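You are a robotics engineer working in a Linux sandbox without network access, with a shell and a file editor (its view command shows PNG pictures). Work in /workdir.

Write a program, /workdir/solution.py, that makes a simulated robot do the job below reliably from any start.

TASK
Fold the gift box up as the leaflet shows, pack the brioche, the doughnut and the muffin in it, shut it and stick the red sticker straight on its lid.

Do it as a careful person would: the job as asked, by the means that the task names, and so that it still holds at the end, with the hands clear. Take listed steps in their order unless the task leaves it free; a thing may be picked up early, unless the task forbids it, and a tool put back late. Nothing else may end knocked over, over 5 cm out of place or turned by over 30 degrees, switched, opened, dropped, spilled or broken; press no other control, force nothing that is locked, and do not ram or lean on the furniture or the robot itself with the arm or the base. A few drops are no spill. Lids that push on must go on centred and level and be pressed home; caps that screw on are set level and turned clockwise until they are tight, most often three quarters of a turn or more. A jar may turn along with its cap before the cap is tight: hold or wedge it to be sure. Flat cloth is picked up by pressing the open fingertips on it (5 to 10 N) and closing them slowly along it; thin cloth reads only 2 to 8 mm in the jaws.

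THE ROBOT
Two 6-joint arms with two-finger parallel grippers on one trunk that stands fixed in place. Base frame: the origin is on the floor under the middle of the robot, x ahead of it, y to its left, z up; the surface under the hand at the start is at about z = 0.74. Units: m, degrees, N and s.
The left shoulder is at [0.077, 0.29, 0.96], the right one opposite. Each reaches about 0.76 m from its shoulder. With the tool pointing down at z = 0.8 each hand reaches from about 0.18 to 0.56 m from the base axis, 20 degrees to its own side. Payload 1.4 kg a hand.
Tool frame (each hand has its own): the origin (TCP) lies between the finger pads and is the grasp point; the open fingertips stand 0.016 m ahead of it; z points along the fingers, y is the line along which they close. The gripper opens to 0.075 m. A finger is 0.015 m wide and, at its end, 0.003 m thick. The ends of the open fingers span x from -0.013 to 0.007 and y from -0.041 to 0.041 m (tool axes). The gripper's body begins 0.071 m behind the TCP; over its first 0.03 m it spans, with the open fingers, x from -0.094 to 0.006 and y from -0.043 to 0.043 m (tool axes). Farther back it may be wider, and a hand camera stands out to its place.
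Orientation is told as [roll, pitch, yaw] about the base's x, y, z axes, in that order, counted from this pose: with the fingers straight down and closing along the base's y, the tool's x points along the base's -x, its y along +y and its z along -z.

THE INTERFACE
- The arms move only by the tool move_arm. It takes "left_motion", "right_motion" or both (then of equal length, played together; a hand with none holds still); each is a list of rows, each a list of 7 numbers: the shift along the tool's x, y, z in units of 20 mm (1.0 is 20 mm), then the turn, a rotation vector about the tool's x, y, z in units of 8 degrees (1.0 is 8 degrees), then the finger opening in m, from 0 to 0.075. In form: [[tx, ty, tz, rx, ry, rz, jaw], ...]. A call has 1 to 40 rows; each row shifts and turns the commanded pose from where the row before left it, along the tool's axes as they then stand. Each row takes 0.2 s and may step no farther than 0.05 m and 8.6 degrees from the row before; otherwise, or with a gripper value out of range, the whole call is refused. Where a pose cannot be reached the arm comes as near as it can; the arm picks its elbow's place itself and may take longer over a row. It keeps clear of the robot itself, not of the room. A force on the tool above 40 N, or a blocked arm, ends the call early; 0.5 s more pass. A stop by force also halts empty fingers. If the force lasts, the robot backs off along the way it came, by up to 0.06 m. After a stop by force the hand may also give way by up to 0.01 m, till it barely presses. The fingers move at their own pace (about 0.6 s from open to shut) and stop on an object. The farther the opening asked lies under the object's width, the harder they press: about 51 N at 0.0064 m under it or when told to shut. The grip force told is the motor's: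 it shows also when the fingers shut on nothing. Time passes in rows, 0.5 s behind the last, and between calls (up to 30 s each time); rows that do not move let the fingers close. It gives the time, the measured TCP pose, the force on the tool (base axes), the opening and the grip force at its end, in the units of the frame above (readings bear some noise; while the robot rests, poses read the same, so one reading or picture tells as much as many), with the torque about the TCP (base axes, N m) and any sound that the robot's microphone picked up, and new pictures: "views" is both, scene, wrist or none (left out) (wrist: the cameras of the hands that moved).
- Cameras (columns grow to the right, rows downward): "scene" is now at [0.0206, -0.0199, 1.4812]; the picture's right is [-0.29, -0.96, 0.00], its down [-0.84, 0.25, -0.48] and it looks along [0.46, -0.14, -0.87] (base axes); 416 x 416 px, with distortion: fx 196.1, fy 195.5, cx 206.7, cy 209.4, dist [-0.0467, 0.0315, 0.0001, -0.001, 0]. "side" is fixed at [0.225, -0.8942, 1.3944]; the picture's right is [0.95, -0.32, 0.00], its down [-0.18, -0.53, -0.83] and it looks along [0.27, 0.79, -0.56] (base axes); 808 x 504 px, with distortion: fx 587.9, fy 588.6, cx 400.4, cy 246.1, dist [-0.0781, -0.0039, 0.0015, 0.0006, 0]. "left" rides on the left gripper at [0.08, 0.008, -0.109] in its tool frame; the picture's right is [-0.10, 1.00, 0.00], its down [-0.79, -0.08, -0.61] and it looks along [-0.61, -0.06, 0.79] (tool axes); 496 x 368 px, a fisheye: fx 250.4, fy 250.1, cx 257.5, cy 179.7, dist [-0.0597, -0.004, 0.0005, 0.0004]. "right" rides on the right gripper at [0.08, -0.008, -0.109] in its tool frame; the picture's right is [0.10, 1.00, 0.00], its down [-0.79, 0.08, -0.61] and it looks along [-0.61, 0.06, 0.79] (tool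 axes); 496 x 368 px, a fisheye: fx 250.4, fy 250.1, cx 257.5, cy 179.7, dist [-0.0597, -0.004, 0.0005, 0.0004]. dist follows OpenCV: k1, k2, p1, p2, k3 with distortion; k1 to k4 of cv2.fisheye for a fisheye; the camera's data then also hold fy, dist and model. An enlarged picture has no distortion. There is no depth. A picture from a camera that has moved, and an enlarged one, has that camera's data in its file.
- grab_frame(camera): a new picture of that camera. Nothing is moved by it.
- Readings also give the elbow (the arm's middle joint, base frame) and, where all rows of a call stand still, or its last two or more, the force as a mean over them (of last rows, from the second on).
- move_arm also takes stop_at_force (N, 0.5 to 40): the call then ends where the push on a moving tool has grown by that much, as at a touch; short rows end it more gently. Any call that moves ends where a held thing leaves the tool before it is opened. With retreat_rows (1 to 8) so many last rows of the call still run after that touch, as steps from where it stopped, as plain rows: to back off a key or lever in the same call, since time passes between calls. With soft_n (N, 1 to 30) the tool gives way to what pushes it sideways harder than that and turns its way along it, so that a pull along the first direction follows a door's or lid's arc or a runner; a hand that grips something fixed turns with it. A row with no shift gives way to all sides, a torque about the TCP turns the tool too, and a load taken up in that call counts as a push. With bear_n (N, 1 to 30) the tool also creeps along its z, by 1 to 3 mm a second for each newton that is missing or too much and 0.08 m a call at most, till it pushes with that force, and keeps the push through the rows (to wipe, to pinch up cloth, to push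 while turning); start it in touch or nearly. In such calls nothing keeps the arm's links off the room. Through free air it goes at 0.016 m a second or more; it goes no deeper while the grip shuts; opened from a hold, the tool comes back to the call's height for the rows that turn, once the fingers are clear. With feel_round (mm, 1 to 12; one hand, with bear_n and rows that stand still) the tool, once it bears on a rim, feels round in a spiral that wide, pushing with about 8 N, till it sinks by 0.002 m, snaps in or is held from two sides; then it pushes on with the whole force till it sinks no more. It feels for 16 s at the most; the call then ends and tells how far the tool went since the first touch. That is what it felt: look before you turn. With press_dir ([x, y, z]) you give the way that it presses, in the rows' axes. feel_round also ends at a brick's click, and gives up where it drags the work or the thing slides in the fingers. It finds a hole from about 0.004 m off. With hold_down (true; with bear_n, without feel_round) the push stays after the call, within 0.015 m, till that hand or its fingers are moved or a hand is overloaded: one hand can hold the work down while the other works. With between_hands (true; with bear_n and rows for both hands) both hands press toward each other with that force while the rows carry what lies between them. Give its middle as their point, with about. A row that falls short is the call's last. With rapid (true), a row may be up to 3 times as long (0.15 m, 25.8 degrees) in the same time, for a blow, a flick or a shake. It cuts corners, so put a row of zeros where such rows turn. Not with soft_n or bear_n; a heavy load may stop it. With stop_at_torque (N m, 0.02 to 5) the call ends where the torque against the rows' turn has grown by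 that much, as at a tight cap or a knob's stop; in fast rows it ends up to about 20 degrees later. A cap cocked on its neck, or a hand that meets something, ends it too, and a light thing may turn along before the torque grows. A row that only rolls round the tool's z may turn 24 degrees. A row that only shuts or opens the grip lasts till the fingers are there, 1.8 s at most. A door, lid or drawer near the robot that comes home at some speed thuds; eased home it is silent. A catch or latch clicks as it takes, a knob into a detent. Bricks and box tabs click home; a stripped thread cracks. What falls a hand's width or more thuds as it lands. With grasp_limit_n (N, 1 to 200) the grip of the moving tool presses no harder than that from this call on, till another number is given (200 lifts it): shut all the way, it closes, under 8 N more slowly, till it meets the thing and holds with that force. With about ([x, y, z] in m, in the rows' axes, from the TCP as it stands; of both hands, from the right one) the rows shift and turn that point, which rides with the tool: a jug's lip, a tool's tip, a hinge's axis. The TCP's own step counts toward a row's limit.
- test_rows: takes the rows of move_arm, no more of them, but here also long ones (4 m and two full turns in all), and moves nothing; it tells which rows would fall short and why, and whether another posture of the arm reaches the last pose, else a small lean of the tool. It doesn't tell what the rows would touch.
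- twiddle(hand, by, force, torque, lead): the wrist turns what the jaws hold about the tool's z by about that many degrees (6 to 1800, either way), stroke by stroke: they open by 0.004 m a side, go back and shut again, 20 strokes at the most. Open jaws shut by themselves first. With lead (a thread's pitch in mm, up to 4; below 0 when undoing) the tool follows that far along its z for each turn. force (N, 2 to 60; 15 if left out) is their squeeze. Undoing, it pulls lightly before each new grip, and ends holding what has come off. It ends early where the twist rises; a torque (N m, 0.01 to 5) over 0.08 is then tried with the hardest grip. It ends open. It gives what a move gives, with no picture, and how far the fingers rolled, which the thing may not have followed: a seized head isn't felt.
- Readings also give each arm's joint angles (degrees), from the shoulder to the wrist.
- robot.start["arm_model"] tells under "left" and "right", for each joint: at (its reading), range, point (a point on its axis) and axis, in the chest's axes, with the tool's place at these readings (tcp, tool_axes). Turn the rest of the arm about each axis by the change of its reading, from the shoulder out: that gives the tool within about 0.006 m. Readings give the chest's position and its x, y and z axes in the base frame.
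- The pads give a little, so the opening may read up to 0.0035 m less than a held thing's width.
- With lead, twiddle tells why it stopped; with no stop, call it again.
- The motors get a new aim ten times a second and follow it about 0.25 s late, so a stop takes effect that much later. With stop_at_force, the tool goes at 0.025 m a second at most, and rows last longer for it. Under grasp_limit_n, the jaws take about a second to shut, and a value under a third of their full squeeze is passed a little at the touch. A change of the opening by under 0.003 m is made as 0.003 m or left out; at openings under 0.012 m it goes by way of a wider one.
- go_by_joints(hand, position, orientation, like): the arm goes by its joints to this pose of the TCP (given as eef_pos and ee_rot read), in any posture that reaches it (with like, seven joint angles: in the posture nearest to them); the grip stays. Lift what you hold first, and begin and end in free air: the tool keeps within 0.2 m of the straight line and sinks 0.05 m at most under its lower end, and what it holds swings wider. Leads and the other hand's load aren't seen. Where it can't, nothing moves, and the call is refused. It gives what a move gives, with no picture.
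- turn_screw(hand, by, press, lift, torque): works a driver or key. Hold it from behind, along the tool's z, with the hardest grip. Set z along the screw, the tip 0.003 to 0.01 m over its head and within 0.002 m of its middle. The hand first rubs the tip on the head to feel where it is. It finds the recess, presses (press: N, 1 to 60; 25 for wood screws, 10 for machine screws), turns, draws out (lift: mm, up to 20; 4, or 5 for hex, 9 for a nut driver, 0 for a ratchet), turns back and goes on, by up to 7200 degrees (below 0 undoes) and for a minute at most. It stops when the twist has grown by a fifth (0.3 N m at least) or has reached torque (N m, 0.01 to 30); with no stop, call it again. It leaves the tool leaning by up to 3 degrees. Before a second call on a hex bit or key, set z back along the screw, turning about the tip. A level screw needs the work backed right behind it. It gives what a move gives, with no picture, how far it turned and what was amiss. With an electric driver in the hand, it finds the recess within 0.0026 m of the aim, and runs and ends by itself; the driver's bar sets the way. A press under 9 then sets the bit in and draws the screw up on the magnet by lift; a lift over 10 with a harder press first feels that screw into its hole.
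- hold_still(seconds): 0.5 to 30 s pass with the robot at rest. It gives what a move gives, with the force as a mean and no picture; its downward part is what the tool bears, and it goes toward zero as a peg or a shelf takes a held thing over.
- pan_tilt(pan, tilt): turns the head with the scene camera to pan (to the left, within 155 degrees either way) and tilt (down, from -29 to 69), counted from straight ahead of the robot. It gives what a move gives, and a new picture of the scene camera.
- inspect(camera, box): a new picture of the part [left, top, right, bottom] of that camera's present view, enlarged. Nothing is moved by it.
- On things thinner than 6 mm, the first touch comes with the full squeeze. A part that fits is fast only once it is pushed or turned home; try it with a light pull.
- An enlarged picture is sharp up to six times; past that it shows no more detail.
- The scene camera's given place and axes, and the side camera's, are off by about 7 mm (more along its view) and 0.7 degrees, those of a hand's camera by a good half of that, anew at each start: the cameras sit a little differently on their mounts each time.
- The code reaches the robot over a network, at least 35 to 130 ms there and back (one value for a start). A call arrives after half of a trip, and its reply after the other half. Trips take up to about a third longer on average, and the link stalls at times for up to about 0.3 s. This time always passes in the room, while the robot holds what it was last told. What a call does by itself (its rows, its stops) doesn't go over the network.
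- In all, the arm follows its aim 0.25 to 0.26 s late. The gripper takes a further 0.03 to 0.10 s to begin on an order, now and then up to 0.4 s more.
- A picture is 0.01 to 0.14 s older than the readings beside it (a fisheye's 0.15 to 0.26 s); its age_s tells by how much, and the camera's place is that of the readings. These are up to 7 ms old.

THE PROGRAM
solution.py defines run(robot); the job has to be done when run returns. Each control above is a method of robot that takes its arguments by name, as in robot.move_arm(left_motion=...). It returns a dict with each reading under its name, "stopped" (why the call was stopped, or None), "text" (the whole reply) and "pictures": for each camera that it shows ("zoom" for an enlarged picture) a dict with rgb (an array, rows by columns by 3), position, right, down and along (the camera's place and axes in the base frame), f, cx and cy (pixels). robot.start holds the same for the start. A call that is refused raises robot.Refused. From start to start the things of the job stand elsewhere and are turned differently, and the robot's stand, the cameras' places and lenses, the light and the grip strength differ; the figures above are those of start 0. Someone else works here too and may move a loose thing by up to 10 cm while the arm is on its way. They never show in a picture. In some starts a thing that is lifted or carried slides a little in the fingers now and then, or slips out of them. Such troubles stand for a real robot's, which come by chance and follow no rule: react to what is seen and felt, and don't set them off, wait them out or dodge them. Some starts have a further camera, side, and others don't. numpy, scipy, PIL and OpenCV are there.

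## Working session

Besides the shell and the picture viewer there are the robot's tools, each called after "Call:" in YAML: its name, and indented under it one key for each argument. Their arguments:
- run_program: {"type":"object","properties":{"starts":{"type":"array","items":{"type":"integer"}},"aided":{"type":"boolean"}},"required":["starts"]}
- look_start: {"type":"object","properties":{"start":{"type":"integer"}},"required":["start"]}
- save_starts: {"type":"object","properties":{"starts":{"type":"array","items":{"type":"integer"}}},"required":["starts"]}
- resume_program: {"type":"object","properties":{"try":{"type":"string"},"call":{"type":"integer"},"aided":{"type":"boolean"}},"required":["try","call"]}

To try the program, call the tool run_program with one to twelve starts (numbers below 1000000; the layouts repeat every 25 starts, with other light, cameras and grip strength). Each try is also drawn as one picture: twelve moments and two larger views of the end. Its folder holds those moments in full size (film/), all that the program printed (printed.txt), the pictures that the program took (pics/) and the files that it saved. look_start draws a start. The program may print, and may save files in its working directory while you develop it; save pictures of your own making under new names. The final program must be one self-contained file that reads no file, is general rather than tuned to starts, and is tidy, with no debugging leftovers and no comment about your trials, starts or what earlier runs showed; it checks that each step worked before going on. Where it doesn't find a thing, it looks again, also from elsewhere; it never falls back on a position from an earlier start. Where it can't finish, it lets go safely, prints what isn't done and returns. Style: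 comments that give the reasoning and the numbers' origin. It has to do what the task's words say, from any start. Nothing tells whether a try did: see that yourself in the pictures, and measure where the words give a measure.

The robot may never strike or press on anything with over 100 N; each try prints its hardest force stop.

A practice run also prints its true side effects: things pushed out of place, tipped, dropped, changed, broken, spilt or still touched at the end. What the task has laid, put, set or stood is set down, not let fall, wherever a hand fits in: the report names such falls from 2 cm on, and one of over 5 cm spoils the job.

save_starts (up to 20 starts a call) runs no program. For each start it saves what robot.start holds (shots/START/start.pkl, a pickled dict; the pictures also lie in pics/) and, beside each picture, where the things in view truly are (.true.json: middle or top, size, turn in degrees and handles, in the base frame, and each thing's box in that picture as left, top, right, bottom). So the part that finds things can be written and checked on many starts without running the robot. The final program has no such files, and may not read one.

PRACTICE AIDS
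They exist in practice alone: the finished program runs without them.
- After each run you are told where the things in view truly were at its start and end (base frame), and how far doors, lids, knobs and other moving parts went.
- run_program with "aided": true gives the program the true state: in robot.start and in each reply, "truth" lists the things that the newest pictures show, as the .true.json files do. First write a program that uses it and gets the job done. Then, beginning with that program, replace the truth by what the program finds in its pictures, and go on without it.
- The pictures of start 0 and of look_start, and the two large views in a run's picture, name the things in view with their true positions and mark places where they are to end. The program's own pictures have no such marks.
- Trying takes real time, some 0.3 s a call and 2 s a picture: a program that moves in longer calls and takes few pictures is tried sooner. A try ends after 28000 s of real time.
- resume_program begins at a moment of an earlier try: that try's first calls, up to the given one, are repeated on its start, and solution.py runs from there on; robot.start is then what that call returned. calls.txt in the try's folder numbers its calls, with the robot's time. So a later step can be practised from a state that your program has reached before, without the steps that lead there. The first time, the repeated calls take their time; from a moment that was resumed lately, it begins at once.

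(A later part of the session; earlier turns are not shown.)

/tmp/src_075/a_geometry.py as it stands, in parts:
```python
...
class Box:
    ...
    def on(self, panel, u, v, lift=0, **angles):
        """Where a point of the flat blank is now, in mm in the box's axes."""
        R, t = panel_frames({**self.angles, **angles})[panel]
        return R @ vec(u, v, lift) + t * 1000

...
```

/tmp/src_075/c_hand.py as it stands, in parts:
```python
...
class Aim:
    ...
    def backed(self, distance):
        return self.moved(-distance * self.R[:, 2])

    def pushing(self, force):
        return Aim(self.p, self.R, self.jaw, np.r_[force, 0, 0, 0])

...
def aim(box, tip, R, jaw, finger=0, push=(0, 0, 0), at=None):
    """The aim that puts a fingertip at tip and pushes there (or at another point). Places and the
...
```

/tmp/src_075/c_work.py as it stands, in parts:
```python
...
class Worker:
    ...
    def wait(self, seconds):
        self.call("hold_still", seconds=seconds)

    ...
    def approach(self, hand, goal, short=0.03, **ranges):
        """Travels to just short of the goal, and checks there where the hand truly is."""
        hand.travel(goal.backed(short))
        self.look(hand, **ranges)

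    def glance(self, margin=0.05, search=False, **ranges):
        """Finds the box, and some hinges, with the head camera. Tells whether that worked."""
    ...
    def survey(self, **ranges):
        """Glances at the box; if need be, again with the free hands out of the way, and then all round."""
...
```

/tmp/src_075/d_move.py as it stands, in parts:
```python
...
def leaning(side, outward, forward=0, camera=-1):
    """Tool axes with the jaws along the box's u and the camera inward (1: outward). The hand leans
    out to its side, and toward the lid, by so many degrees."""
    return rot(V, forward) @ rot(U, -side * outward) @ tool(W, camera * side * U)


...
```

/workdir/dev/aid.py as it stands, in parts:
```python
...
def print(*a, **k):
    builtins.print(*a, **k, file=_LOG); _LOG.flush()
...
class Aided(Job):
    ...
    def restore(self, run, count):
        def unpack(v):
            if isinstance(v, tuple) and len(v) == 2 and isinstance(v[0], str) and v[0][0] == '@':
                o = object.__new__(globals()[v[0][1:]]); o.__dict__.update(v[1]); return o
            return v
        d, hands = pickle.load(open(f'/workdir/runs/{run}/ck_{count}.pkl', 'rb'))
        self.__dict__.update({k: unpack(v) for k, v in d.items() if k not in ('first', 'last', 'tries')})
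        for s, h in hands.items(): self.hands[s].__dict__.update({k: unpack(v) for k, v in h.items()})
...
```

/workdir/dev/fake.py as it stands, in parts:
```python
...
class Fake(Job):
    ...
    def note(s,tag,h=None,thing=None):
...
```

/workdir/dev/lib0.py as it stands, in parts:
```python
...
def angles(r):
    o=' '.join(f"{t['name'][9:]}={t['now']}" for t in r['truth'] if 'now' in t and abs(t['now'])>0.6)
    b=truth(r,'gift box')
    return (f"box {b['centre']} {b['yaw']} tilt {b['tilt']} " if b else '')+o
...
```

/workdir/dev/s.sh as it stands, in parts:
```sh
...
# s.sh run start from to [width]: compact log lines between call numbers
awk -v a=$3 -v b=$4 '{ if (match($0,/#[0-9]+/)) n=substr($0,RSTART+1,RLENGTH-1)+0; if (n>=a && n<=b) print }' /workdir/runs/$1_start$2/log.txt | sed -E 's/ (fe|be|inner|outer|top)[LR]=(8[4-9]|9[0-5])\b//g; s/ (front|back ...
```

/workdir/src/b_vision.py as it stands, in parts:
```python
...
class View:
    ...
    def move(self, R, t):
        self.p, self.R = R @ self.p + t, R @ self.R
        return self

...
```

```bash
cd /workdir; cat > dev/sides.sh <<'E'
#!/bin/bash
# sides.sh run start [max sides]
echo "--- $2"; awk '/STEP 3 /{on=1} /STEP 4 /{on=0} on' /workdir/runs/$1_start$2/log.txt | grep -E ' (drawn|over|low|squeezed|rocked -[12][05]|rest) |click' | python3 -c "
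import sys,re
n=0; out=[]
for l in sys.stdin:
    if 'click' in l: out.append('CLICK'*l.count('click')); continue
    m=re.match(r'#(\d+) \d+s (\w+(?: -\d+)?)',l); a=dict(re.findall(r'(\w+)=(-?[\d.]+)',l))
    s='L' if '$4'=='' else '$4'
    f=lambda S:'/'.join(a.get(k+S,'0') for k in ('fe','be','outer','top','inner'))
    if m[2]=='drawn': out.append(f\"#{m[1]} drawn b{a.get('back')} lid{a.get('lid','0')}\")
    elif m[2] in('over','rest'): out.append(f\"#{m[1]} {m[2]} f{a.get('front')} b{a.get('back')} L{f('L')} R{f('R')}\")
    elif m[2].startswith('rocked'): out.append('r'+m[2][7:])
    elif m[2]=='squeezed': out.append(f\"sq b{a.get('back')} w{a['w']} {a.get('topL','0')}/{a.get('innerL','0')} {a.get('topR','0')}/{a.get('innerR','0')}\")
    if m[2]=='rest':
        print(' | '.join(out)); out=[]; n+=1
        if n>=${3:-2}: break
"
E
chmod +x dev/sides.sh; for s in 1 6 7 8 13 15 3 11 17 22; do dev/sides.sh 075 $s; done
```

```text
--- 1
#430 drawn b92 lid3 | #457 over f87 b77 L90/95/90/59/70 R-4/0/0/0/0 | sq b78 w5.3 55/125 0/0 | r-10 | r-15 | r-20 | sq b81 w5.3 54/125 0/0 | r-10 | r-15 | r-20 | sq b81 w5.3 56/124 0/0 | r-10 | r-15 | r-20 | #490 rest f87 b80 L90/84/52/36/74 R-4/0/0/0/0
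CLICK | #521 over f87 b77 L90/89/88/43/86 R-4/0/0/0/0 | sq b78 w5.3 52/127 0/0 | r-10 | r-15 | r-20 | sq b81 w5.3 56/124 0/0 | r-10 | r-15 | r-20 | sq b81 w5.3 56/124 0/0 | r-10 | r-15 | r-20 | #554 rest f86 b80 L90/84/52/36/75 R-4/0/0/0/0
--- 6
#248 drawn b92 lid5 | #271 over f86 b80 L89/89/89/66/67 R0/0/0/0/0 | sq b81 w5.8 66/114 0/0 | r-10 | r-15 | r-20 | sq b82 w5.8 69/111 0/0 | r-10 | r-15 | r-20 | sq b82 w5.8 69/111 0/0 | r-10 | r-15 | #303 rest f85 b82 L88/86/60/42/67 R0/0/0/0/0
CLICK | #333 over f86 b80 L90/90/90/49/77 R0/0/0/0/0 | sq b80 w5.8 61/119 0/0 | r-10 | r-15 | sq b82 w5.8 66/114 0/0 | r-10 | r-15 | sq b82 w5.4 66/114 0/0 | r-10 | r-15 | #363 rest f86 b82 L88/86/52/43/69 R0/0/0/0/0
--- 7
#219 drawn b92 lid4 | #242 over f89 b81 L91/95/90/76/46 R0/0/0/0/0 | sq b82 w6.2 68/112 0/0 | r-10 | r-15 | sq b82 w5.9 69/112 0/0 | r-10 | r-15 | sq b82 w5.9 70/110 0/0 | r-10 | r-15 | #276 rest f89 b82 L88/87/52/46/64 R0/0/0/0/0
CLICK | #305 over f89 b79 L90/93/90/53/75 R0/0/0/0/0 | sq b79 w5.7 60/120 0/0 | r-10 | r-15 | sq b82 w5.7 67/113 0/0 | r-10 | r-15 | sq b82 w5.7 68/112 0/0 | r-10 | r-15 | #335 rest f89 b82 L88/87/52/44/67 R0/0/0/0/0
--- 8
#236 drawn b92 lid4 | #260 over f87 b80 L90/95/90/70/54 R0/0/0/0/0 | sq b80 w5.9 66/114 0/0 | r-10 | r-15 | sq b82 w5.5 64/116 0/0 | r-10 | r-15 | sq b82 w5.5 68/112 0/0 | r-10 | r-15 | #290 rest f87 b82 L89/84/52/41/69 R0/0/0/0/0
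CLICK | #321 over f86 b79 L90/91/90/48/78 R0/0/0/0/0 | sq b80 w5.7 60/120 0/0 | r-10 | r-15 | sq b82 w5.5 66/114 0/0 | r-10 | r-15 | sq b82 w5.5 65/115 0/0 | r-10 | r-15 | #351 rest f87 b82 L90/84/52/42/70 R0/0/0/0/0
--- 13
#247 drawn b92 lid4 | #275 over f90 b80 L90/94/90/70/58 R0/0/0/0/0 | sq b81 w6.0 67/113 0/0 | r-10 | r-15 | sq b82 w5.5 65/115 0/0 | r-10 | r-15 | sq b82 w5.5 66/114 0/0 | r-10 | r-15 | #305 rest f89 b82 L89/81/52/40/68 R0/0/0/0/0
CLICK | #334 over f88 b79 L90/92/90/48/80 R0/0/0/0/0 | sq b79 w5.5 59/121 0/0 | r-10 | r-15 | sq b82 w5.5 62/118 0/0 | r-10 | r-15 | sq b82 w5.5 64/116 0/0 | r-10 | r-15 | #364 rest f88 b82 L90/81/52/40/71 R0/0/0/0/0
--- 15
#264 drawn b92 lid3 | #326 over f87 b80 L92/94/90/69/58 R0/0/0/0/0 | sq b80 w5.6 64/116 0/0 | r-10 | r-15 | r-20 | sq b82 w5.3 62/118 0/0 | r-10 | r-15 | r-20 | sq b82 w5.3 63/117 0/0 | r-10 | r-15 | r-20 | #359 rest f87 b82 L90/82/52/38/69 R0/0/0/0/0
CLICK | #390 over f88 b81 L101/107/91/22/93 R0/0/0/0/0 | sq b81 w5.6 54/126 0/0 | r-10 | r-15 | r-20 | sq b82 w5.3 55/124 0/0 | r-10 | r-15 | r-20 | sq b82 w5.3 58/122 0/0 | r-10 | r-15 | r-20 | #423 rest f87 b82 L90/89/88/44/101 R0/0/0/0/0
--- 3
#334 drawn b92 lid5 | #354 over f87 b80 L93/96/90/72/48 R0/0/0/0/0 | sq b81 w6.0 70/110 0/0 | r-10 | r-15 | r-20 | sq b82 w5.8 70/110 0/0 | r-10 | r-15 | CLICKCLICK | r-20 | #379 rest f87 b87 L89/89/90/85/94 R0/0/0/0/0
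#459 over f88 b88 L89/89/90/85/94 R90/90/90/103/13 | sq b88 w6.0 85/94 72/108 | r-10 | CLICKCLICK | r-15 | #471 rest f89 b88 L89/89/90/85/94 R90/90/90/88/92
--- 11
#254 drawn b92 lid5 | #278 over f85 b80 L0/0/0/0/0 R113/100/92/56/58 | sq b80 w6.5 0/0 64/116 | r-10 | r-15 | r-20 | sq b82 w5.8 0/0 62/118 | r-10 | r-15 | r-20 | sq b82 w5.8 0/0 70/110 | r-10 | CLICKCLICK | r-15 | #310 rest f85 b87 L0/0/0/0/0 R89/89/90/85/95
#382 over f87 b88 L90/94/90/101/19 R89/89/90/85/95 | sq b88 w12.6 91/74 85/95 | r-10 | r-15 | sq b88 w5.4 79/102 85/95 | r-10 | CLICKCLICK | r-15 | #405 rest f89 b88 L90/90/90/90/90 R89/89/90/85/95
--- 17
#274 drawn b92 lid5 | #301 over f89 b81 L90/95/90/76/46 R0/0/0/0/0 | sq b82 w5.9 71/109 0/0 | r-10 | r-15 | sq b83 w5.5 74/106 0/0 | r-10 | r-15 | sq b83 w5.5 71/109 0/0 | r-10 | r-15 | #331 rest f89 b83 L90/89/90/77/102 R0/0/0/0/0
#389 drawn b91 lid5 | #407 over f87 b91 L90/90/90/77/102 R90/90/90/103/16 | sq b91 w6.1 77/102 72/108 | r-10 | CLICKCLICK | r-15 | #421 rest f88 b91 L90/90/90/77/102 R89/90/90/94/86
--- 22
#346 drawn b92 lid5 | #370 over f87 b81 L99/96/91/75/41 R0/0/0/0/0 | sq b82 w6.1 71/109 0/0 | r-10 | r-15 | sq b83 w5.8 76/104 0/0 | r-10 | CLICKCLICK | r-15 | #391 rest f87 b87 L89/89/90/88/92 R0/0/0/0/0
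#458 over f88 b88 L89/89/90/88/92 R90/90/90/104/15 | sq b88 w12.7 88/92 84/85 | r-10 | CLICKCLICK | r-15 | #470 rest f89 b88 L89/89/90/88/92 R90/90/90/91/89
```

```bash
cd /workdir; ls -d runs/07[0-4]* runs/06* | tr '\n' ' '; for d in runs/072_* runs/071_*; do b=$(basename $d); dev/sides.sh ${b%%_*} ${b##*start} 1; done 2>/dev/null | cut -c1-260
```

```text
runs/060_start101 runs/060_start103 runs/060_start105 runs/060_start109 runs/060_start115 runs/060_start122 runs/060_start123 runs/060_start124 runs/061_start10 runs/061_start14 runs/061_start16 runs/061_start18 runs/061_start21 runs/061_start4 runs/062_start10 runs/062_start14 runs/062_start16 runs/062_start18 runs/062_start21 runs/062_start4 runs/063_start9 runs/064_start4 runs/065_start4 runs/066_start4 runs/067_start4 runs/068_start18 runs/069_start0 runs/069_start10 runs/069_start14 runs/069_start16 runs/069_start21 runs/069_start23 runs/069_start4 runs/069_start9 runs/070_start21 runs/071_start9 runs/072_start12 runs/072_start14 runs/072_start16 runs/072_start19 runs/072_start2 runs/072_start20 runs/072_start23 runs/072_start24 runs/072_start4 runs/072_start9 runs/073_start22 runs/073_start23 runs/073_start24 runs/073_start9 runs/074_start16 --- 12
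--- 14
#196 drawn b92 lid4 | #220 over f88 b82 L90/94/90/80/42 R0/0/0/0/0 | sq b83 w5.7 72/108 0/0 | r-10 | CLICKCLICK | r-15 | #232 rest f88 b87 L89/89/90/86/94 R0/0/0/0/0
--- 16
#218 drawn b92 lid0 | #242 over f87 b80 L0/0/0/0/0 R90/94/90/72/54 | sq b82 w5.9 0/0 70/111 | r-10 | r-15 | r-20 | CLICKCLICK | r-25 | #256 rest f87 b87 L0/0/0/0/0 R89/89/90/86/93
--- 19
--- 2
#349 drawn b92 lid6 | #373 over f86 b81 L107/97/92/65/53 R0/0/0/0/0 | sq b81 w6.0 71/109 0/0 | r-10 | r-15 | r-20 | CLICKCLICK | r-25 | #388 rest f87 b81 L89/89/90/86/93 R0/0/0/0/0
--- 20
#316 drawn b92 lid5 | #342 over f87 b81 L0/0/0/0/0 R97/96/91/76/43 | sq b82 w5.8 0/0 71/109 | r-10 | r-15 | r-20 | r-25 | sq b83 w5.8 0/0 79/102 | r-10 | CLICKCLICK | r-15 | #367 rest f87 b87 L0/0/0/0/0 R89/89/90/87/93
--- 23
--- 24
#377 drawn b88 lid0 | #402 over f88 b78 L89/91/89/63/65 R0/0/0/0/0 | sq b78 w16.0 38/120 0/0 | r-10 | r-15 | r-20 | r-25 | sq b80 w7.8 42/132 0/0 | r-10 | r-15 | r-20 | r-25 | sq b81 w6.8 49/128 0/0 | r-10 | r-15 | r-20 | r-25 | #438 rest f88 b81 L90/89/90/47/
--- 4
#287 drawn b92 lid0 | #317 over f88 b80 L39/84/5/107/8 R0/0/0/0/0 | sq b80 w1.2 77/0 0/0 | r-10 | r-15 | r-20 | r-25 | sq b80 w1.2 77/0 0/0 | r-10 | r-15 | r-20 | r-25 | sq b80 w1.2 77/0 0/0 | r-10 | r-15 | r-20 | r-25 | #353 rest f89 b80 L57/84/0/77/0 R0/0/0/
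--- 9
#352 drawn b92 lid6 | #377 over f87 b80 L91/95/90/74/46 R0/0/0/0/0 | sq b81 w12.4 60/110 0/0 | r-10 | r-15 | r-20 | r-25 | sq b81 w8.4 44/131 0/0 | r-10 | r-15 | r-20 | r-25 | sq b81 w6.5 50/129 0/0 | r-10 | r-15 | r-20 | r-25 | #416 rest f87 b81 L92/91/90/44/
--- 9
```

```bash
cd /workdir; cat src/e_walls.py
```

```text
# ---------------------------------------------------------------- the front and back walls
#
# A crease springs back by a good third, so each panel is bent far beyond where it is to stay:
# held at an angle for some seconds, it comes to rest at 0.63 times (angle - 7).

def pinch_aim(box, side, roll, press=0):
    """One fingertip presses on the base while the other pad carries the front wall's edge up."""
    now = box.angles["front"]
    inner = 70 - 56.2 * cos(now)
    # The edge keeps its place on the pad, since the pad's friction is far above the wall's slope.
    angle = roll + np.degrees(np.arcsin(min(0.95, sin(now) + inner / 56.2 * sin(roll))))
    jaw = inner * cos(roll) + 56.2 * cos(angle - roll)
    R = tool(sin(roll) * U + cos(roll) * W, side * U)
    return aim(box, (inner - 52, 35 * side, 1.5), R, jaw, side, -press * W)


def over_aim(box, side, press=0, at=15):
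    """The open jaws upright across the front wall's edge. They push so many mm inward of their middle."""
    start = pinch_aim(box, side, 0)
    tips = box.local(start.p) - 16 * W - 2.5 * U
    return aim(box, tips, box.R.T @ start.R, 75, 0, -press * W, at=tips + at * U)


def lifting_aims(side):
    lifted = Box(ORIGIN.R, ORIGIN.p, {"front": 20})
    return [(side, over_aim(ORIGIN, side, 24)), (side, over_aim(ORIGIN, side).backed(0.03)), (side, pinch_aim(lifted, side, 36))]


def tipping_aim(box, side, tip_up, front, depth=32, jaw=0, press=0):
    """The front wall so many mm deep in the jaws, while the base is tipped up about the back crease."""
    R = rot(V, tip_up + front) @ tool(-cos(38) * U + sin(38) * side * V, side * W)
    tip = box.on("front", depth - 108, 100 * side, base=-tip_up, front=front)
    return aim(box, tip, R, jaw, 0, -press * W, at=82 * U + 90 * side * V)


def grasp_aim(box, side, jaw=0):
    """The front wall in the jaws. A wall that is still near the table is drawn up as they close."""
    tip_up, front = -box.angles["base"], box.angles["front"]
    return tipping_aim(box, side, tip_up, front if tip_up > 15 else max(front, 66), jaw=jaw)


def pin_aim(box, side, force=0):
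    """Shut fingers press the back wall on the table, leaning out of the front wall's way."""
    return aim(box, (84, 98 * side, 1.5), tool(W + 0.5 * side * V, -side * U), 0, 0, -force * W)


def tipping_aims(side):
    pin = pin_aim(ORIGIN, -side)
    return [(side, tipping_aim(ORIGIN, side, 0, 66, jaw=62).backed(0.05), pin), (side, tipping_aim(ORIGIN, side, 78, 26), pin),
            (side, tipping_aim(ORIGIN, side, 55, 0, 74, 75), pin), (-side, pin)]


class Walls(Mover):
    def slide(self, target):
        """Drags the flat blank or the shut box towards a place under a fingertip of each hand, by 50 degrees at most."""
        box, room = self.box, Room(self.obstacles())
        places = route(box, target, self.shape(), self.obstacles())[:14]
        p, R = np.array([place.p for place in places]), np.array([place.R for place in places])
        # A big panel would spread the push to its corners, where the table's friction has more lever.
        spots, height, press, leans = [(78, 135), (0, 145), (0, 203), (165, 128), (-78, 135)], 1.5, 6, (0.15, 0.4, 0.7)
        if box.angles["lid"] > 80:
            spots, height, press = [(-25, 92), (25, 92)], 57.5, 3
        elif box.angles["front"] > 3:
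            spots, leans = spots[:-1], leans[:-1]

        def presses(side, spot, lean):
            tips = p + R @ vec(*spot, height) / 1000
            # The soft arm has to be told of the table's friction, or it would stay 20 mm behind.
            pushes = [-press * W] + [press * (0.66 * unit(b - a + 1e-9) - W) for a, b in zip(tips, tips[1:])]
            path = [press_aim(side, tip, tips.mean(0), lean, push) for tip, push in zip(tips, pushes)]
            return path, min(15, self.hands[side].ease_of(path, room).min()) - 8 * lean

        def merit(pair):
            (left, left_ease), (right, right_ease) = pair
            # The hands are widest some 120 mm behind the TCP.
            apart = min(a.backed(0.12).p[1] - b.backed(0.12).p[1] for a, b in zip(left, right))
            return min(left_ease, right_ease, (apart - 0.21) * 300) + 10 * np.linalg.norm(left[0].p - right[0].p)

        options = [[presses(side, (u, k * v), lean) for u, v in spots for k in (1, -1) for lean in leans] for side in self.hands]
        best = max(product(*options), key=merit)
        paths = {hand: path for hand, (path, _) in zip(self.hands.values(), best)}
        self.note(f"spots {[box.local(path[0].p)[:2].round().tolist() for path in paths.values()]} {merit(best):.0f}")
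        self.park(self.hands[-1])
        for hand, path in paths.items():
            self.approach(hand, path[0], 0.025)
            hand.move(path[0].backed(0.008))
            hand.settle()
        self.move({hand: [path[0].backed(0), *path] for hand, path in paths.items()}, step=0.015)
        self.box = places[-1]
        self.note("slid", self.hands[1])
        self.move({hand: [path[-1].moved(0.04 * W)] for hand, path in paths.items()}, step=0.015)
        self.survey()

    def slide_to(self, aims):
        """Slides the box to where the hands reach the aims."""
        for _ in range(7):
            target = self.make_room(self.shape(), aims)
            if same_place(target, self.box):
                break
            self.slide(target)

    def lift_front(self, hand):
        """One lift of the front wall, from over it. Each leaves it higher, so that the next gets a better grip."""
        box, side = self.box, hand.side
        flat, start = box.angles["front"] < 4, over_aim(box, side)
        self.approach(hand, start)
        hand.move(start.backed(0.008))
        hand.settle()
        self.look(hand)
        # A push that began in the air would swing the soft wrist aside.
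        hand.move(start.backed(-0.002), step=0.004)
        at = 15 if box.angles["front"] < 5 else 33
        hand.move(over_aim(box, side, 24, at), step=0.01)
        for _ in range(2 * flat):
            # The outer fingertip has to be on the table, 1.5 mm lower than the inner one, to catch the edge.
            high = hand.tip(-side)[2] - hand.tip(side)[2] + 1.5
            self.note(f"high {high:.1f}")
            if high > 0.7:
                at -= min(6 * high, 18)
                hand.move(over_aim(box, side, 24, at))
        hand.grip(0, 9)
        self.note("shut", hand)
        hand.move(*[pinch_aim(box, side, roll, 22).opened(0) for roll in np.linspace(0, 22 if flat else 36, 8)[1:]], step=0.01)
        self.note("rolled", hand)
        if not flat:
            self.wait(2)
        hand.jaw = min(0.075, hand.width() + 0.003)
        hand.move(hand.goal.moved(0.005 * W).opened(hand.jaw), start.moved(0.05 * W + 0.005 * box.R[:, 0]))

    def clear_blank(self):
        self.find_pastries()
        for lift in (12, 12, 0, 22, 0, 12, 0):
            on_it = [name for name, place in self.pastries.items() if self.off_card(place) < 0.02]
            if not on_it:
                return
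            self.pull_free(max(on_it, key=lambda name: self.pastries[name][1]), lift)
        raise Trouble("a pastry clings to the blank")

    def raise_front(self):
        self.survey(front=(0, 75))
        self.clear_blank()
        side = self.best_side(self.shape(), lifting_aims)
        for lifts in range(12):
            # From 26 degrees on a finger fits under the wall; more is safer.
            if self.box.angles["front"] > (40 if lifts < 7 else 26):
                return
            if lifts % 3 == 0:
                # Each lift drags the blank a few mm. If the wall still lies flat, the other hand tries.
                side *= -1 if lifts and self.box.angles["front"] < 4 else 1
                self.slide_to(lifting_aims(side))
                self.calibrate_hands()
                self.park(self.hands[-side])
            self.lift_front(self.hands[side])
            self.survey(front=(0, 75))
        raise Trouble("the front wall stays down")

    def grasp_front(self, hand):
        start = grasp_aim(self.box, hand.side, 62).moved(self.box.R @ vec(-0.004, 0, -0.002))
        self.approach(hand, start, 0.05)
        hand.move(start)
        hand.settle()
        hand.move(grasp_aim(self.box, hand.side), step=0.002, grip=15)
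        self.pinch(hand)
        self.note("grasped", hand)

    def pin_back(self, hand):
        at = lambda *args: pin_aim(self.box, hand.side, *args)
        self.approach(hand, at(), 0.025)
        hand.move(at().backed(0.006))
        hand.settle()
        hand.move(at(), at(12), step=0.01)

    def bend_back(self, hand):
        """Nothing gets a grip on the flat lid, so the base is turned over it, by the front wall."""
        side, other, angles = hand.side, self.hands[-hand.side], self.box.angles
        at = lambda *args, **more: tipping_aim(self.box, side, *args, **more)
        bent = angles["back"] - angles["base"]
        if bent < 15:
            self.park(hand)
            self.pin_back(other)
            self.grasp_front(hand)
        else:
            self.grasp_front(hand)
            hand.move(at(bent, max(angles["front"], 66 - bent)), step=0.015)
            angles.update(base=-bent, back=0)
            self.carry(hand, self.station(self.shape(), tipping_aims(side)[1:])[0], self.shape())
            self.pin_back(other)
        hand.move(*[at(*way) for way in ((12, 66), (28, 57), (45, 46), (62, 36), (78, 26)) if way[0] > bent - 10], step=0.015)
        self.box.angles.update(base=-40, back=0, front=50)
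        hand.settle(most=3)
        self.wait(3)
        self.note("first", hand)
        self.check_grip(hand)
        # The front crease would give before the back one goes farther, so the jaws now take the base with it.
        hand.lag = np.zeros(6)
        hand.move(at(60, 30), at(42, 33))
        hand.grip(75)
        self.box.angles.update(base=-36, front=52)
        self.glance(base=(-60, -15), front=(30, 80))
        self.note(f"rest {self.box.angles['base']:.0f} {self.box.angles['front']:.0f}", hand)
        # The open jaws come in 18 degrees steeper than the base lies, to pass on both sides of it.
        hand.move(at(np.clip(18 - self.box.angles["base"], 40, 62), 0, 74, 75), step=0.015)
        hand.settle()
        self.note("deep", hand)
        self.pinch(hand, 15)
        hand.move(at(70, 0, 74), grip=200)
        self.box.angles.update(base=-65, front=5)
        self.glance(base=(-80, -20), front=(0, 70))
        self.note(f"70: {self.box.angles['base']:.0f} {self.box.angles['front']:.0f}", hand)
        if self.box.angles["front"] > 25 and self.box.angles["base"] > -55:
            self.box.angles.update(base=-30, front=55)
            raise Trouble(f"the {hand.name} hand does not have the base")
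        other.move(other.goal.backed(0.03), step=0.015)
        self.box.angles.update(base=-80, front=15)
        self.park(other)
        hand.move(at(88, 0, 74))
        aims = [(side, tipping_aim(ORIGIN, side, tip_up, 0, 74)) for tip_up in (88, 153)]
        self.carry(hand, self.station(self.shape(), aims)[0], self.shape())
        hand.move(at(95, 0, 74, press=6), at(120, 0, 74, press=6), at(140, 0, 74, press=8), at(151, 0, 74, press=9))
        hand.settle([W], 5, 0.004, 1)
        self.wait(6)
        self.note("held", hand)
        hand.lag = np.zeros(6)
        hand.move(at(120, 0, 74, press=4), at(90, 0, 74, press=1))
        hand.grip(60)
        self.note("open", hand)
        hand.move(at(88, 15, 32, 60), step=0.015)
        self.pinch(hand)
        self.note("shallow", hand)

    def set_front(self, hand):
        """Lays the base down again, which lifts the lid, and bends the front wall for good."""
        side = hand.side
        at = lambda *args, **more: tipping_aim(self.box, side, *args, **more)
        tipped = self.box.angles["base"] < -15
        aims = [(side, tipping_aim(ORIGIN, side, *way)) for way in ((0, 88), (0, 136), (88, 0))[:2 + tipped]]
        aims += [(holder, hold_aim(ORIGIN, holder)) for holder in self.hands]
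        self.carry(hand, self.station(self.shape(base=0, front=88, back=0), aims)[0], self.shape())
        hand.move(*[at(60, 30), at(30, 60)] * tipped, at(0, 88, press=3), step=0.02)
        self.box.angles.update(base=0, front=80, back=63, lid=3)
        hand.settle([W])
        self.note("down", hand)
        hand.move(at(0, 100, press=5), at(0, 118, press=6), at(0, 136, press=7))
        hand.settle([W], 4, 0.003, 1)
        self.wait(5)
        self.note("over", hand)
        hand.lag = np.zeros(6)
        hand.move(at(0, 110, press=4), at(0, 82, press=1))
        hand.grip(40)
        hand.move(hand.goal.moved(0.045 * W))
        self.park(hand)

    def raise_back(self):
        self.survey(base=(-96, 0), back=(0, 90), front=(0, 100))
        angles = self.box.angles
        # Either the base or the lid lies on the table.
        angles["base" if angles["back"] > -angles["base"] else "back"] = 0
        if angles["back"] - angles["base"] < 15:
            angles.update(base=0, back=0)
            hand = self.hands[self.best_side(self.shape(), tipping_aims)]
            self.slide_to(tipping_aims(hand.side))
        else:
            hand = self.handiest(lambda side: [grasp_aim(self.box, side, 62).backed(0.05), grasp_aim(self.box, side)])
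        # The lid's weight opens the crease by 20 degrees when it is the lid that stands up.
        if angles["back"] < 52 and angles["base"] > -76:
            self.bend_back(hand)
        else:
            self.grasp_front(hand)
        self.set_front(hand)
        self.survey(back=(0, 90), front=(45, 100), lid=(-9, 24))
        if self.box.angles["back"] < 52 or self.box.angles["front"] < 65:
            raise Trouble("the front and back walls do not stand")
```

```bash
cd /workdir; awk '{ if (match($0,/#[0-9]+/)) n=substr($0,RSTART+1,RLENGTH-1)+0; if (n>=195 && n<=290) print }' runs/075_start8/log.txt | sed -E 's/^#([0-9]+) /\1 /; s/ +/ /g' | cut -c1-170; ls runs/075_start8/ck_2[2-6]*; sed -n '/^def hold_aim/,/^$/p' src/d_move.py; grep -n -A22 '^PANELS' src/a_geometry.py
```

```text
205 340s back_ear_left err[1 -1 1] w=0.0 F[-1 0 0] box[0 0 1] 1 t0 front=88 back=74 beL=146
209 346s station [402. -80.] -30 cost 5.0 free 4.7 
210 352s carried [402. -80.] -30 err[-1 0 0] w=1.1 F[-1 -1 0] box[1 0 2] 1 t1 front=87 back=74 beL=84
224 371s front_ear_left err[-3 0 -3] w=0.0 F[1 0 -1] box[0 0 1] 1 t0 front=82 back=74 feL=154 beL=84
228 377s station [402. -80.] 0 cost 5.2 free 5.2 
231 384s carried [402. -80.] 0 err[0 0 -1] w=1.1 F[0 0 2] box[4 3 1] 1 t0 front=86 back=74 feL=90 beL=84
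236 393s drawn err[8 2 -1] w=0.0 F[2 0 0] box[0 0 2] 1 t1 front=88 back=92 lid=4 feL=90 beL=84
237 396s station [402. -80.] -30 cost 5.4 free 5.2 
241 406s carried [402. -80.] -30 err[0 0 -1] w=1.1 F[-1 -1 2] box[-1 -1 1] 1 t0 front=87 back=82 feL=90 beL=84
250 414s tilted err[0 -2 0] w=1.1 F[0 1 1] box[-1 -4 17] 0 t6 front=87 back=80 feL=90 beL=84 topR=3
252 418s under err[-3 1 -7] w=0.0 F[0 2 0] box[0 -4 1] 0 t0 front=87 back=79 feL=90 beL=84 innerL=7 outerL=13 topL=8
254 421s up err[0 2 -8] w=48.2 F[0 1 -1] box[0 -4 1] 0 t0 front=87 back=79 feL=90 beL=88 innerL=4 outerL=82 topL=4
255 survey share 0.81 sd [0.4 0.4 2.6] moved [-1 -3 -1] off[-2 -2] -0.5 outerL=54(82)
260 429s over err[0 -1 -2] w=39.2 F[0 -1 0] box[0 0 1] 0 t0 front=87 back=80 feL=90 beL=95 innerL=54 outerL=90 topL=70
262 432s low err[5 3 8] w=25.5 F[1 -1 1] box[0 0 1] 0 t0 front=87 back=80 feL=90 beL=89 innerL=89 outerL=89 topL=67
263 433s squeezed err[5 8 6] w=5.9 F[-1 2 1] box[0 0 1] 0 t0 front=87 back=80 feL=90 beL=90 innerL=114 outerL=90 topL=66
264 435s rocked 0 err[4 4 -1] w=5.7 F[-1 -1 5] box[0 0 1] 0 t0 front=87 back=81 feL=90 beL=90 innerL=115 outerL=90 topL=65
265 436s rocked -5 err[3 2 -1] w=6.2 F[-1 1 6] box[0 0 1] 0 t0 front=87 back=81 feL=90 beL=90 innerL=114 outerL=90 topL=66
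266 437s rocked -10 err[4 2 -1] w=7.5 F[-3 4 7] box[0 0 1] 0 t0 front=87 back=82 feL=90 beL=90 innerL=112 outerL=90 topL=68
267 438s rocked -15 err[4 3 0] w=10.3 F[2 3 8] box[0 0 1] 0 t0 front=87 back=82 feL=90 beL=90 innerL=109 outerL=90 topL=71
271 443s low err[2 7 5] w=26.4 F[1 1 0] box[0 0 1] 0 t0 front=87 back=82 feL=89 beL=89 innerL=104 outerL=89 topL=60
272 444s squeezed err[1 7 4] w=5.5 F[0 0 2] box[0 0 1] 0 t0 front=87 back=82 feL=90 beL=90 innerL=116 outerL=90 topL=64
273 446s rocked 0 err[0 4 -2] w=5.5 F[0 0 7] box[0 0 1] 0 t0 front=87 back=82 feL=90 beL=90 innerL=117 outerL=90 topL=63
274 447s rocked -5 err[1 2 -1] w=5.7 F[1 1 8] box[0 0 1] 0 t0 front=87 back=82 feL=90 beL=90 innerL=116 outerL=90 topL=64
275 447s rocked -10 err[0 3 -1] w=6.6 F[-3 5 9] box[0 0 1] 0 t0 front=87 back=82 feL=90 beL=90 innerL=113 outerL=90 topL=67
276 448s rocked -15 err[0 4 -1] w=9.0 F[-5 8 10] box[0 0 1] 0 t0 front=87 back=82 feL=90 beL=90 innerL=106 outerL=90 topL=74
280 457s low err[0 9 2] w=25.5 F[0 -1 0] box[0 0 1] 0 t0 front=87 back=82 feL=89 beL=89 innerL=106 outerL=89 topL=62
281 459s squeezed err[1 8 2] w=5.5 F[1 1 1] box[0 0 1] 0 t0 front=87 back=82 feL=90 beL=90 innerL=112 outerL=90 topL=68
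282 461s rocked 0 err[0 3 -1] w=5.5 F[2 -1 9] box[0 0 1] 0 t0 front=87 back=82 feL=90 beL=90 innerL=113 outerL=90 topL=67
283 462s rocked -5 err[-1 2 -2] w=5.7 F[0 2 8] box[0 0 1] 0 t0 front=87 back=82 feL=90 beL=90 innerL=111 outerL=90 topL=69
284 462s rocked -10 err[0 2 -1] w=6.6 F[-1 5 10] box[0 0 1] 0 t0 front=87 back=82 feL=90 beL=90 innerL=109 outerL=90 topL=71
285 463s rocked -15 err[0 3 -1] w=8.8 F[-6 7 10] box[0 0 1] 0 t0 front=87 back=82 feL=90 beL=90 innerL=103 outerL=90 topL=77
290 468s rest err[-1 7 -3] w=26.4 F[-1 0 -1] box[0 0 1] 0 t0 front=87 back=82 feL=89 beL=84 innerL=69 outerL=52 topL=41
Trying to build the side walls: the left side does not click home.
 at build_side:2031 < build_sides:2040 front=87 back=82 feL=89 beL=84 innerL=69 outerL=52 topL=41
runs/075_start8/ck_22.pkl
runs/075_start8/ck_224.pkl
runs/075_start8/ck_231.pkl
runs/075_start8/ck_236.pkl
runs/075_start8/ck_241.pkl
runs/075_start8/ck_250.pkl
runs/075_start8/ck_252.pkl
runs/075_start8/ck_254.pkl
runs/075_start8/ck_260.pkl
runs/075_start8/ck_262.pkl
runs/075_start8/ck_263.pkl
runs/075_start8/ck_264.pkl
runs/075_start8/ck_265.pkl
runs/075_start8/ck_266.pkl
runs/075_start8/ck_267.pkl
def hold_aim(box, side, jaw=0):
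    """The upright front wall in the jaws, 30 mm deep, on the hand's own side."""
    return aim(box, box.on("front", -78, 55 * side, front=87), leaning(side, 25, -3, 1), jaw)

220:PANELS = blank_panels()
221-HINGES = list(PANELS)
222-
223-
224-def panel_mask(outline):
225-    """The panel on a grid of half millimetres, 275 mm each way from the middle of the base."""
226-    mask = np.zeros((1100, 1100), np.uint8)
227-    cv2.fillPoly(mask, [np.round((np.array(outline)[:, ::-1] + 275) * 2).astype(np.int32)], 1)
228-    return mask.astype(bool)
229-
230-
231-MASKS = {name: panel_mask(outline) for name, (_, _, outline) in PANELS.items()}
232-SURFACE = {name: (np.argwhere(mask[::12, ::12, None]) * 6 - vec(275, 275, 0)) / 1000
233-           for name, mask in MASKS.items()}
234-
235-
236-def panel_frames(angles):
237-    """For each panel, the turn and shift that take it from the flat blank to the folded box."""
238-    frames = {}
239-    for name in HINGES:
240-        parent, (axis, at), _ = PANELS[name]
241-        angle = angles.get(name, 0) * np.sign(at)
242-        R = np.eye(3)
```

```bash
cd /workdir; cat dev/ed.py; cat > dev/x1.py <<'E'
def experiment(j, L, R):
    j.restore('075_start8', 231)
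    hand, holder, side = L, R, 1
    holder.move(holder.goal.pushing(-18 * W)); j.survey(back=(50, 95))
    box = j.box
    def at(back, lid, off=5): return aim(box, box.on("tuck", 238, 70 * side, -off, back=back, lid=lid, tuck=0), leaning(side, 35, -5, 1), 0)
    start = at(box.angles["back"], 0, 22)
    j.approach(hand, start, 0.04)
    hand.move(start, at(85, 0), at(92, 0), step=0.012)
    for lid in (12, 18, 24, 30):
        hand.move(at(92, lid / 2), at(92, lid), step=0.012)
        j.note(f'pushed {lid}', hand)
        hand.move(at(92, 0), at(80, 0, 15), step=0.012)
        j.note('let', hand); j.wait(5); j.note('later', hand)
        g = hand.goal
        hand.move(g.backed(0.04)); j.glance(back=(50, 95), lid=(-9, 30)); j.note(f"seen {j.box.angles['back']:.0f} {j.box.angles['lid']:.0f}")
        hand.move(g)
E
dev/mk.sh dev/x1.py; cat src/g_lid.py | sed -n 1,110p
```

```text
def sub(f,a,b,n=1):
    f=f if '/' in f else '/workdir/src/'+f.removesuffix('.py')+'.py'
    s=open(f).read(); assert s.count(a)>=1,(f,a); assert n==0 or s.count(a)==n,(f,a,s.count(a)); open(f,'w').write(s.replace(a,b))
def cut(f,a,b,new):
    "replace from the start of a up to (not including) b"
    f=f if '/' in f else '/workdir/src/'+f.removesuffix('.py')+'.py'
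    s=open(f).read(); assert s.count(a)==1,(f,a,s.count(a)); i=s.index(a); j=len(s) if b is None else s.index(b,i+1); open(f,'w').write(s[:i]+new+s[j:])


# ---------------------------------------------------------------- packing and shutting

def tuck_aim(box, side, angle, jaw=0, press=0):
    """The tuck flap 25 mm deep in the jaws."""
    tip = box.on("tuck", 235, 30 * side, tuck=angle)
    R = leaning(side, 20, 90 - box.angles["back"] - box.angles["lid"] - angle, 1)
    return aim(box, tip, R, jaw, 0, -press * W, at=box.on("lid", 209.3, 30 * side))


def wing_aim(box, side, angle, off=3):
    """The front finger on the outside of a wing, and the rear finger behind the lid."""
    name = "wing" + SIDE_NAME[side]
    tip = box.on(name, 160, 143 * side, -off, **{name: angle})
    jaw = box.on("lid", 160, 0)[0] - tip[0] + np.interp(angle, (90, 140), (12, 4))
    return aim(box, tip, leaning(side, 52), np.clip(jaw, 20, 70), side)


def backstop_aim(box, side, off=0, force=0):
    """The flat side of the shut fingers behind the back wall; the hand lies out past the lid."""
    R = rot(W, -side * 3) @ rot(U, -side * 62) @ tool(W, V)
    return aim(box, (58.5 + off, 42 * side, 36), R, 0, 0, -force * U)


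def tucking_aim(box, side, lid, tuck, off=1):
    """The front fingertip on the outside of the tuck flap and the rear one on the lid. The forces
    are those of the two creases."""
    tip = box.on("tuck", 240, -35 * side, -off, lid=lid, tuck=tuck)
    push = np.interp(tuck, (45, 110), (0, 2.5)) * rot(V, -lid - tuck) @ -U + lid / 28 * rot(V, -lid) @ -U
    R = leaning(side, 15, -np.clip(lid - 32, 0, 36), 1)
    return aim(box, tip, R, np.interp(tuck, (60, 100), (50, 36)), -side, push)


def lid_aim(box, side, lid, press=0, lean=5, jaw=60):
    """The rear finger on the lid, and the front finger clear of the box."""
    return aim(box, box.on("lid", 183, -35 * side, -1, lid=lid), leaning(side, 15, -lean, 1), jaw, side, -press * W)


def shutting_aims(shape, side):
    stop = backstop_aim(shape, -side, 14)
    alone = [tuck_aim(shape, side, 0, 50).backed(0.045), tuck_aim(shape, side, 84)]
    paired = [tucking_aim(shape, side, 0, 45, 10).backed(0.035), tucking_aim(shape, side, 52, 103),
              tucking_aim(shape, side, 70, 106), lid_aim(shape, side, 72), lid_aim(shape, side, 90)]
    return [(side, goal) for goal in alone] + [(side, goal, stop) for goal in paired] + [(-side, stop), (-side, stop.backed(0.03))]


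class Lid(Sides):
    def pack(self, name):
        """Puts a pastry in the farthest free place: the box is 220 mm long inside, a pastry takes 66."""
        hand, box = self.hands[1], self.box
        v = max(range(-66, 67, 3), key=lambda v: min([62] + [abs(v - taken) for taken in self.packed.values()]))
        self.take(name)
        # The pastry passes 12 mm over the wall.
        hand.travel(pastry_aim(box.world((-25, 170, 0)), heading(box.R), 66 + hand.laden[2]))
        hand.move(pastry_aim(box.world((-15, v, 0)), heading(box.R), 68 + hand.laden[2]))
        self.look(hand)
        self.set_down(box.world((-5, v, 0)), heading(box.R), 1.5)
        self.note("packed", hand, name)

    def pack_pastries(self):
        self.survey()
        self.find_pastries()
        shape = self.shape()
        aims = [(1, pastry_aim(shape.world((-5, v, 0)), 0, height, 58)) for v in (-66, 66) for height in (0, 70)]
        aims += [(side, goal) for side in self.hands for goal in (wing_aim(shape, side, 0, 20), hold_aim(shape, side))]
        if self.pastries and not same_place(self.make_room(shape, aims), self.box):
            self.move_box(self.holder(), shape, aims)
        for hand in self.hands.values():
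            self.let_go(hand)
        for _ in range(5):
            self.search_pastries()
            if self.pastries:
                self.pack(min(self.pastries, key=lambda name: self.pastries[name][0]))
                self.find_pastries()
                self.survey()
        if len(self.packed) < len(PASTRIES):
            raise Trouble("not in the box: " + ", ".join(PASTRIES.keys() - self.packed.keys()))

    def holder(self):
        """The hand that holds the box, else the one that reaches it best."""
        holding = [hand for hand in self.hands.values() if hand.holding]
        return holding[0] if holding else self.handiest(lambda side: [hold_aim(self.box, side, 40).backed(0.045), hold_aim(self.box, side)])

    def bend_wing(self, hand):
        box, side = self.box, hand.side
        name = "wing" + SIDE_NAME[side]
        at = lambda *args: wing_aim(box, side, *args)
        self.approach(hand, at(box.angles[name], 20), 0.035)
        start = box.angles[name]
        hand.move(at(start, 20))
        hand.settle()
        hand.move(*[at(angle) for angle in (*np.arange(start, 90, 12), 100, 113, 126, 140)], step=0.012)
        # Only a wing that is squeezed flat on the lid springs back no farther than square.
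        squeezed = hand.grip(0, 15)
        self.wait(0.5)
        self.note("squeezed", hand)
        hand.move(*[at(angle) for angle in (140, 120, 100, 80)], at(80).backed(0.045), step=0.015)
        self.park(hand)
        # Lid and wing together read 4 to 6 mm.
        box.angles[name] = 95
        self.survey(**{name: (80, 110) if 3 < squeezed < 9 else (0, 85)})

    def bend_wings(self):
        self.survey(wing_left=(0, 110), wing_right=(0, 110))
        for side in (1, -1) * 2:
            if self.box.angles["wing" + SIDE_NAME[side]] < 86:
                shape = self.shape()
                goals = [wing_aim(shape, side, angle, 20).backed(0.035) for angle in (0, 80)] + [wing_aim(shape, side, 140)]
                aims = [(side, goal, hold_aim(shape, -side)) for goal in goals]
```

Call:
resume_program:
  try: "075_start8"
  call: 231
  aided: true

```text
start 8: the program ran to its end; ended at 443 s after 29 calls; force stops 0; side effects: gift box front is still touched; picture: runs/076_start8/film.png
truly, at the start (base frame, m): gift box middle [0.447, -0.003, 0.741], turned -161.0 degrees; brioche middle [0.295, 0.245, 0.757]; gift box inside top [0.449, -0.007, 0.742], turned -161.0 degrees; doughnut middle [0.386, 0.246, 0.758]; muffin middle [0.475, 0.242, 0.758]; red sticker middle [0.474, -0.385, 0.815], turned -127.0 degrees; gift box front wall middle [0.421, 0.072, 0.741], turned to 0.0 degrees (shut 90.0, open 0.0); label feeder middle [0.512, -0.414, 0.777], turned -127.0 degrees; cocoa bun packet middle [0.355, -0.69, 0.819], turned -90.0 degrees; gift box left front ear middle [0.55, 0.115, 0.741], turned to -0.0 degrees (shut 90.0, open 0.0); gift box right front ear middle [0.293, 0.027, 0.741], turned to -0.0 degrees (shut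 90.0, open 0.0); sugared bun packet middle [0.445, -0.69, 0.819], turned -85.0 degrees; gift box right lid wing middle [0.378, -0.196, 0.741], turned to 0.0 degrees (shut 90.0, open 0.0); green label clip middle [0.26, -0.745, 0.777], turned -90.0 degrees; gift box left outer wall middle [0.583, 0.044, 0.741], turned to 0.0 degrees (shut 90.0, open 0.0); gift box right outer wall middle [0.311, -0.05, 0.741], turned to 0.0 degrees (shut 90.0, open 0.0)
truly, at the end (base frame, m): gift box middle [0.403, -0.074, 0.741], turned -87.0 degrees; brioche middle [0.295, 0.245, 0.757]; gift box inside top [0.407, -0.074, 0.742], turned -87.0 degrees; doughnut middle [0.386, 0.246, 0.758]; muffin middle [0.475, 0.242, 0.758]; red sticker middle [0.474, -0.385, 0.815], turned -127.0 degrees; gift box front wall middle [0.35, -0.077, 0.769], turned to 87.3 degrees (shut 90.0, open 0.0); gift box right front ear middle [0.357, -0.213, 0.767], turned to -0.0 degrees (shut 90.0, open 0.0); gift box tuck flap middle [0.475, -0.07, 0.923], turned to 0.6 degrees (shut 90.0, open 0.0); gift box left lid wing middle [0.46, 0.058, 0.848], turned to 1.3 degrees (shut 90.0, open 0.0); gift box right outer wall middle [0.41, -0.218, 0.741], turned to 0.3 degrees (shut 90.0, open 0.0); gift box lid middle [0.467, -0.07, 0.847], turned to 1.4 degrees (shut 90.0, open 0.0); gift box back wall middle [0.458, -0.071, 0.769], turned to 82.5 degrees (shut 90.0, open 0.0); gift box right wall top middle [0.412, -0.248, 0.741], turned to -0.0 degrees (shut 90.0, open 0.0); gift box right back ear middle [0.465, -0.207, 0.767], turned to 0.1 degrees (shut 90.0, open 0.0); gift box right lid wing middle [0.474, -0.199, 0.849], turned to 1.3 degrees (shut 90.0, open 0.0)
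truly, parts that move: gift box front wall turns from 90 (shut) to 0 (open) degrees: 0 at the start, -1.1 to 137 on the way, 87.3 at the end; gift box left front ear turns from 90 (shut) to 0 (open) degrees: -0 at the start, -2 to 157.8 on the way, 89.7 at the end; gift box right front ear turns from 90 (shut) to 0 (open) degrees: -0 at the start, -0 to 0.8 on the way, -0 at the end; gift box right lid wing turns from 90 (shut) to 0 (open) degrees: 0 at the start, 0 to 1.8 on the way, 1.3 at the end; gift box left outer wall turns from 90 (shut) to 0 (open) degrees: 0 at the start, -2.3 to 1.2 on the way, 0.6 at the end; gift box right outer wall turns from 90 (shut) to 0 (open) degrees: 0 at the start, 0 to 2.4 on the way, 0.3 at the end; gift box tuck flap turns from 90 (shut) to 0 (open) degrees: -0 at the start, -0 to 0.6 on the way, 0.6 at the end; gift box right back ear turns from 90 (shut) to 0 (open) degrees: 0 at the start, 0 to 1.6 on the way, 0.1 at the end
```

```bash
cd /workdir; cut -c1-170 runs/076_start8/log.txt
```

```text
#237 394s pushed 12 err[23 2 4] w=0.0 F[2 1 1] box[0 0 2] 1 t1 front=88 back=92 lid=3 feL=90 beL=84
#238 396s let err[-1 0 1] w=0.0 F[-3 2 0] box[0 0 1] 1 t0 front=87 back=82 feL=90 beL=84
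#239 402s later err[-1 0 1] w=0.0 F[0 0 -1] box[0 0 1] 1 t0 front=87 back=82 feL=90 beL=84
#241 403s seen 84 0  
#243   !! ['the right forearm leant on something, up to 5 N']
#243 406s pushed 18 err[35 3 9] w=0.0 F[6 0 1] box[0 0 2] 1 t1 front=88 back=92 lid=4 feL=90 beL=84
#244   !! ['the right forearm leant on something, up to 4 N']
#244 409s let err[0 0 0] w=0.0 F[-2 1 0] box[0 0 1] 1 t0 front=87 back=82 feL=90 beL=84
#245 414s later err[0 0 0] w=0.0 F[-1 0 -1] box[0 0 1] 1 t0 front=87 back=82 feL=90 beL=84
#247 415s seen 84 -0  
#249   !! ['the right forearm leant on something, up to 7 N']
#249 419s pushed 24 err[45 5 15] w=0.0 F[6 1 1] box[-1 1 1] 2 t0 front=88 back=92 lid=4 feL=90 beL=84
#250   !! ['the right forearm leant on something, up to 6 N']
#250 422s let err[-1 0 0] w=0.0 F[-1 0 0] box[-1 1 1] 2 t0 front=87 back=82 feL=90 beL=84
#251 427s later err[-1 0 0] w=0.0 F[0 0 0] box[-1 1 1] 2 t0 front=87 back=82 feL=90 beL=84
#253 428s seen 84 0  
#255   !! ['the right forearm leant on something, up to 8 N']
#255 432s pushed 30 err[54 5 18] w=0.0 F[10 1 2] box[-3 1 1] 2 t0 front=87 back=92 lid=5 feL=90 beL=84
#256   !! ['the right forearm leant on something, up to 8 N']
#256 435s let err[-1 1 -1] w=0.0 F[-2 1 0] box[-3 1 1] 2 t0 front=87 back=82 feL=90 beL=84
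#257 440s later err[-1 1 -1] w=0.0 F[-1 0 -1] box[-3 1 1] 2 t0 front=87 back=82 feL=90 beL=84
#259 442s seen 84 0  
== END #260 443s real 147s front=87 back=82 feL=90 beL=84
```

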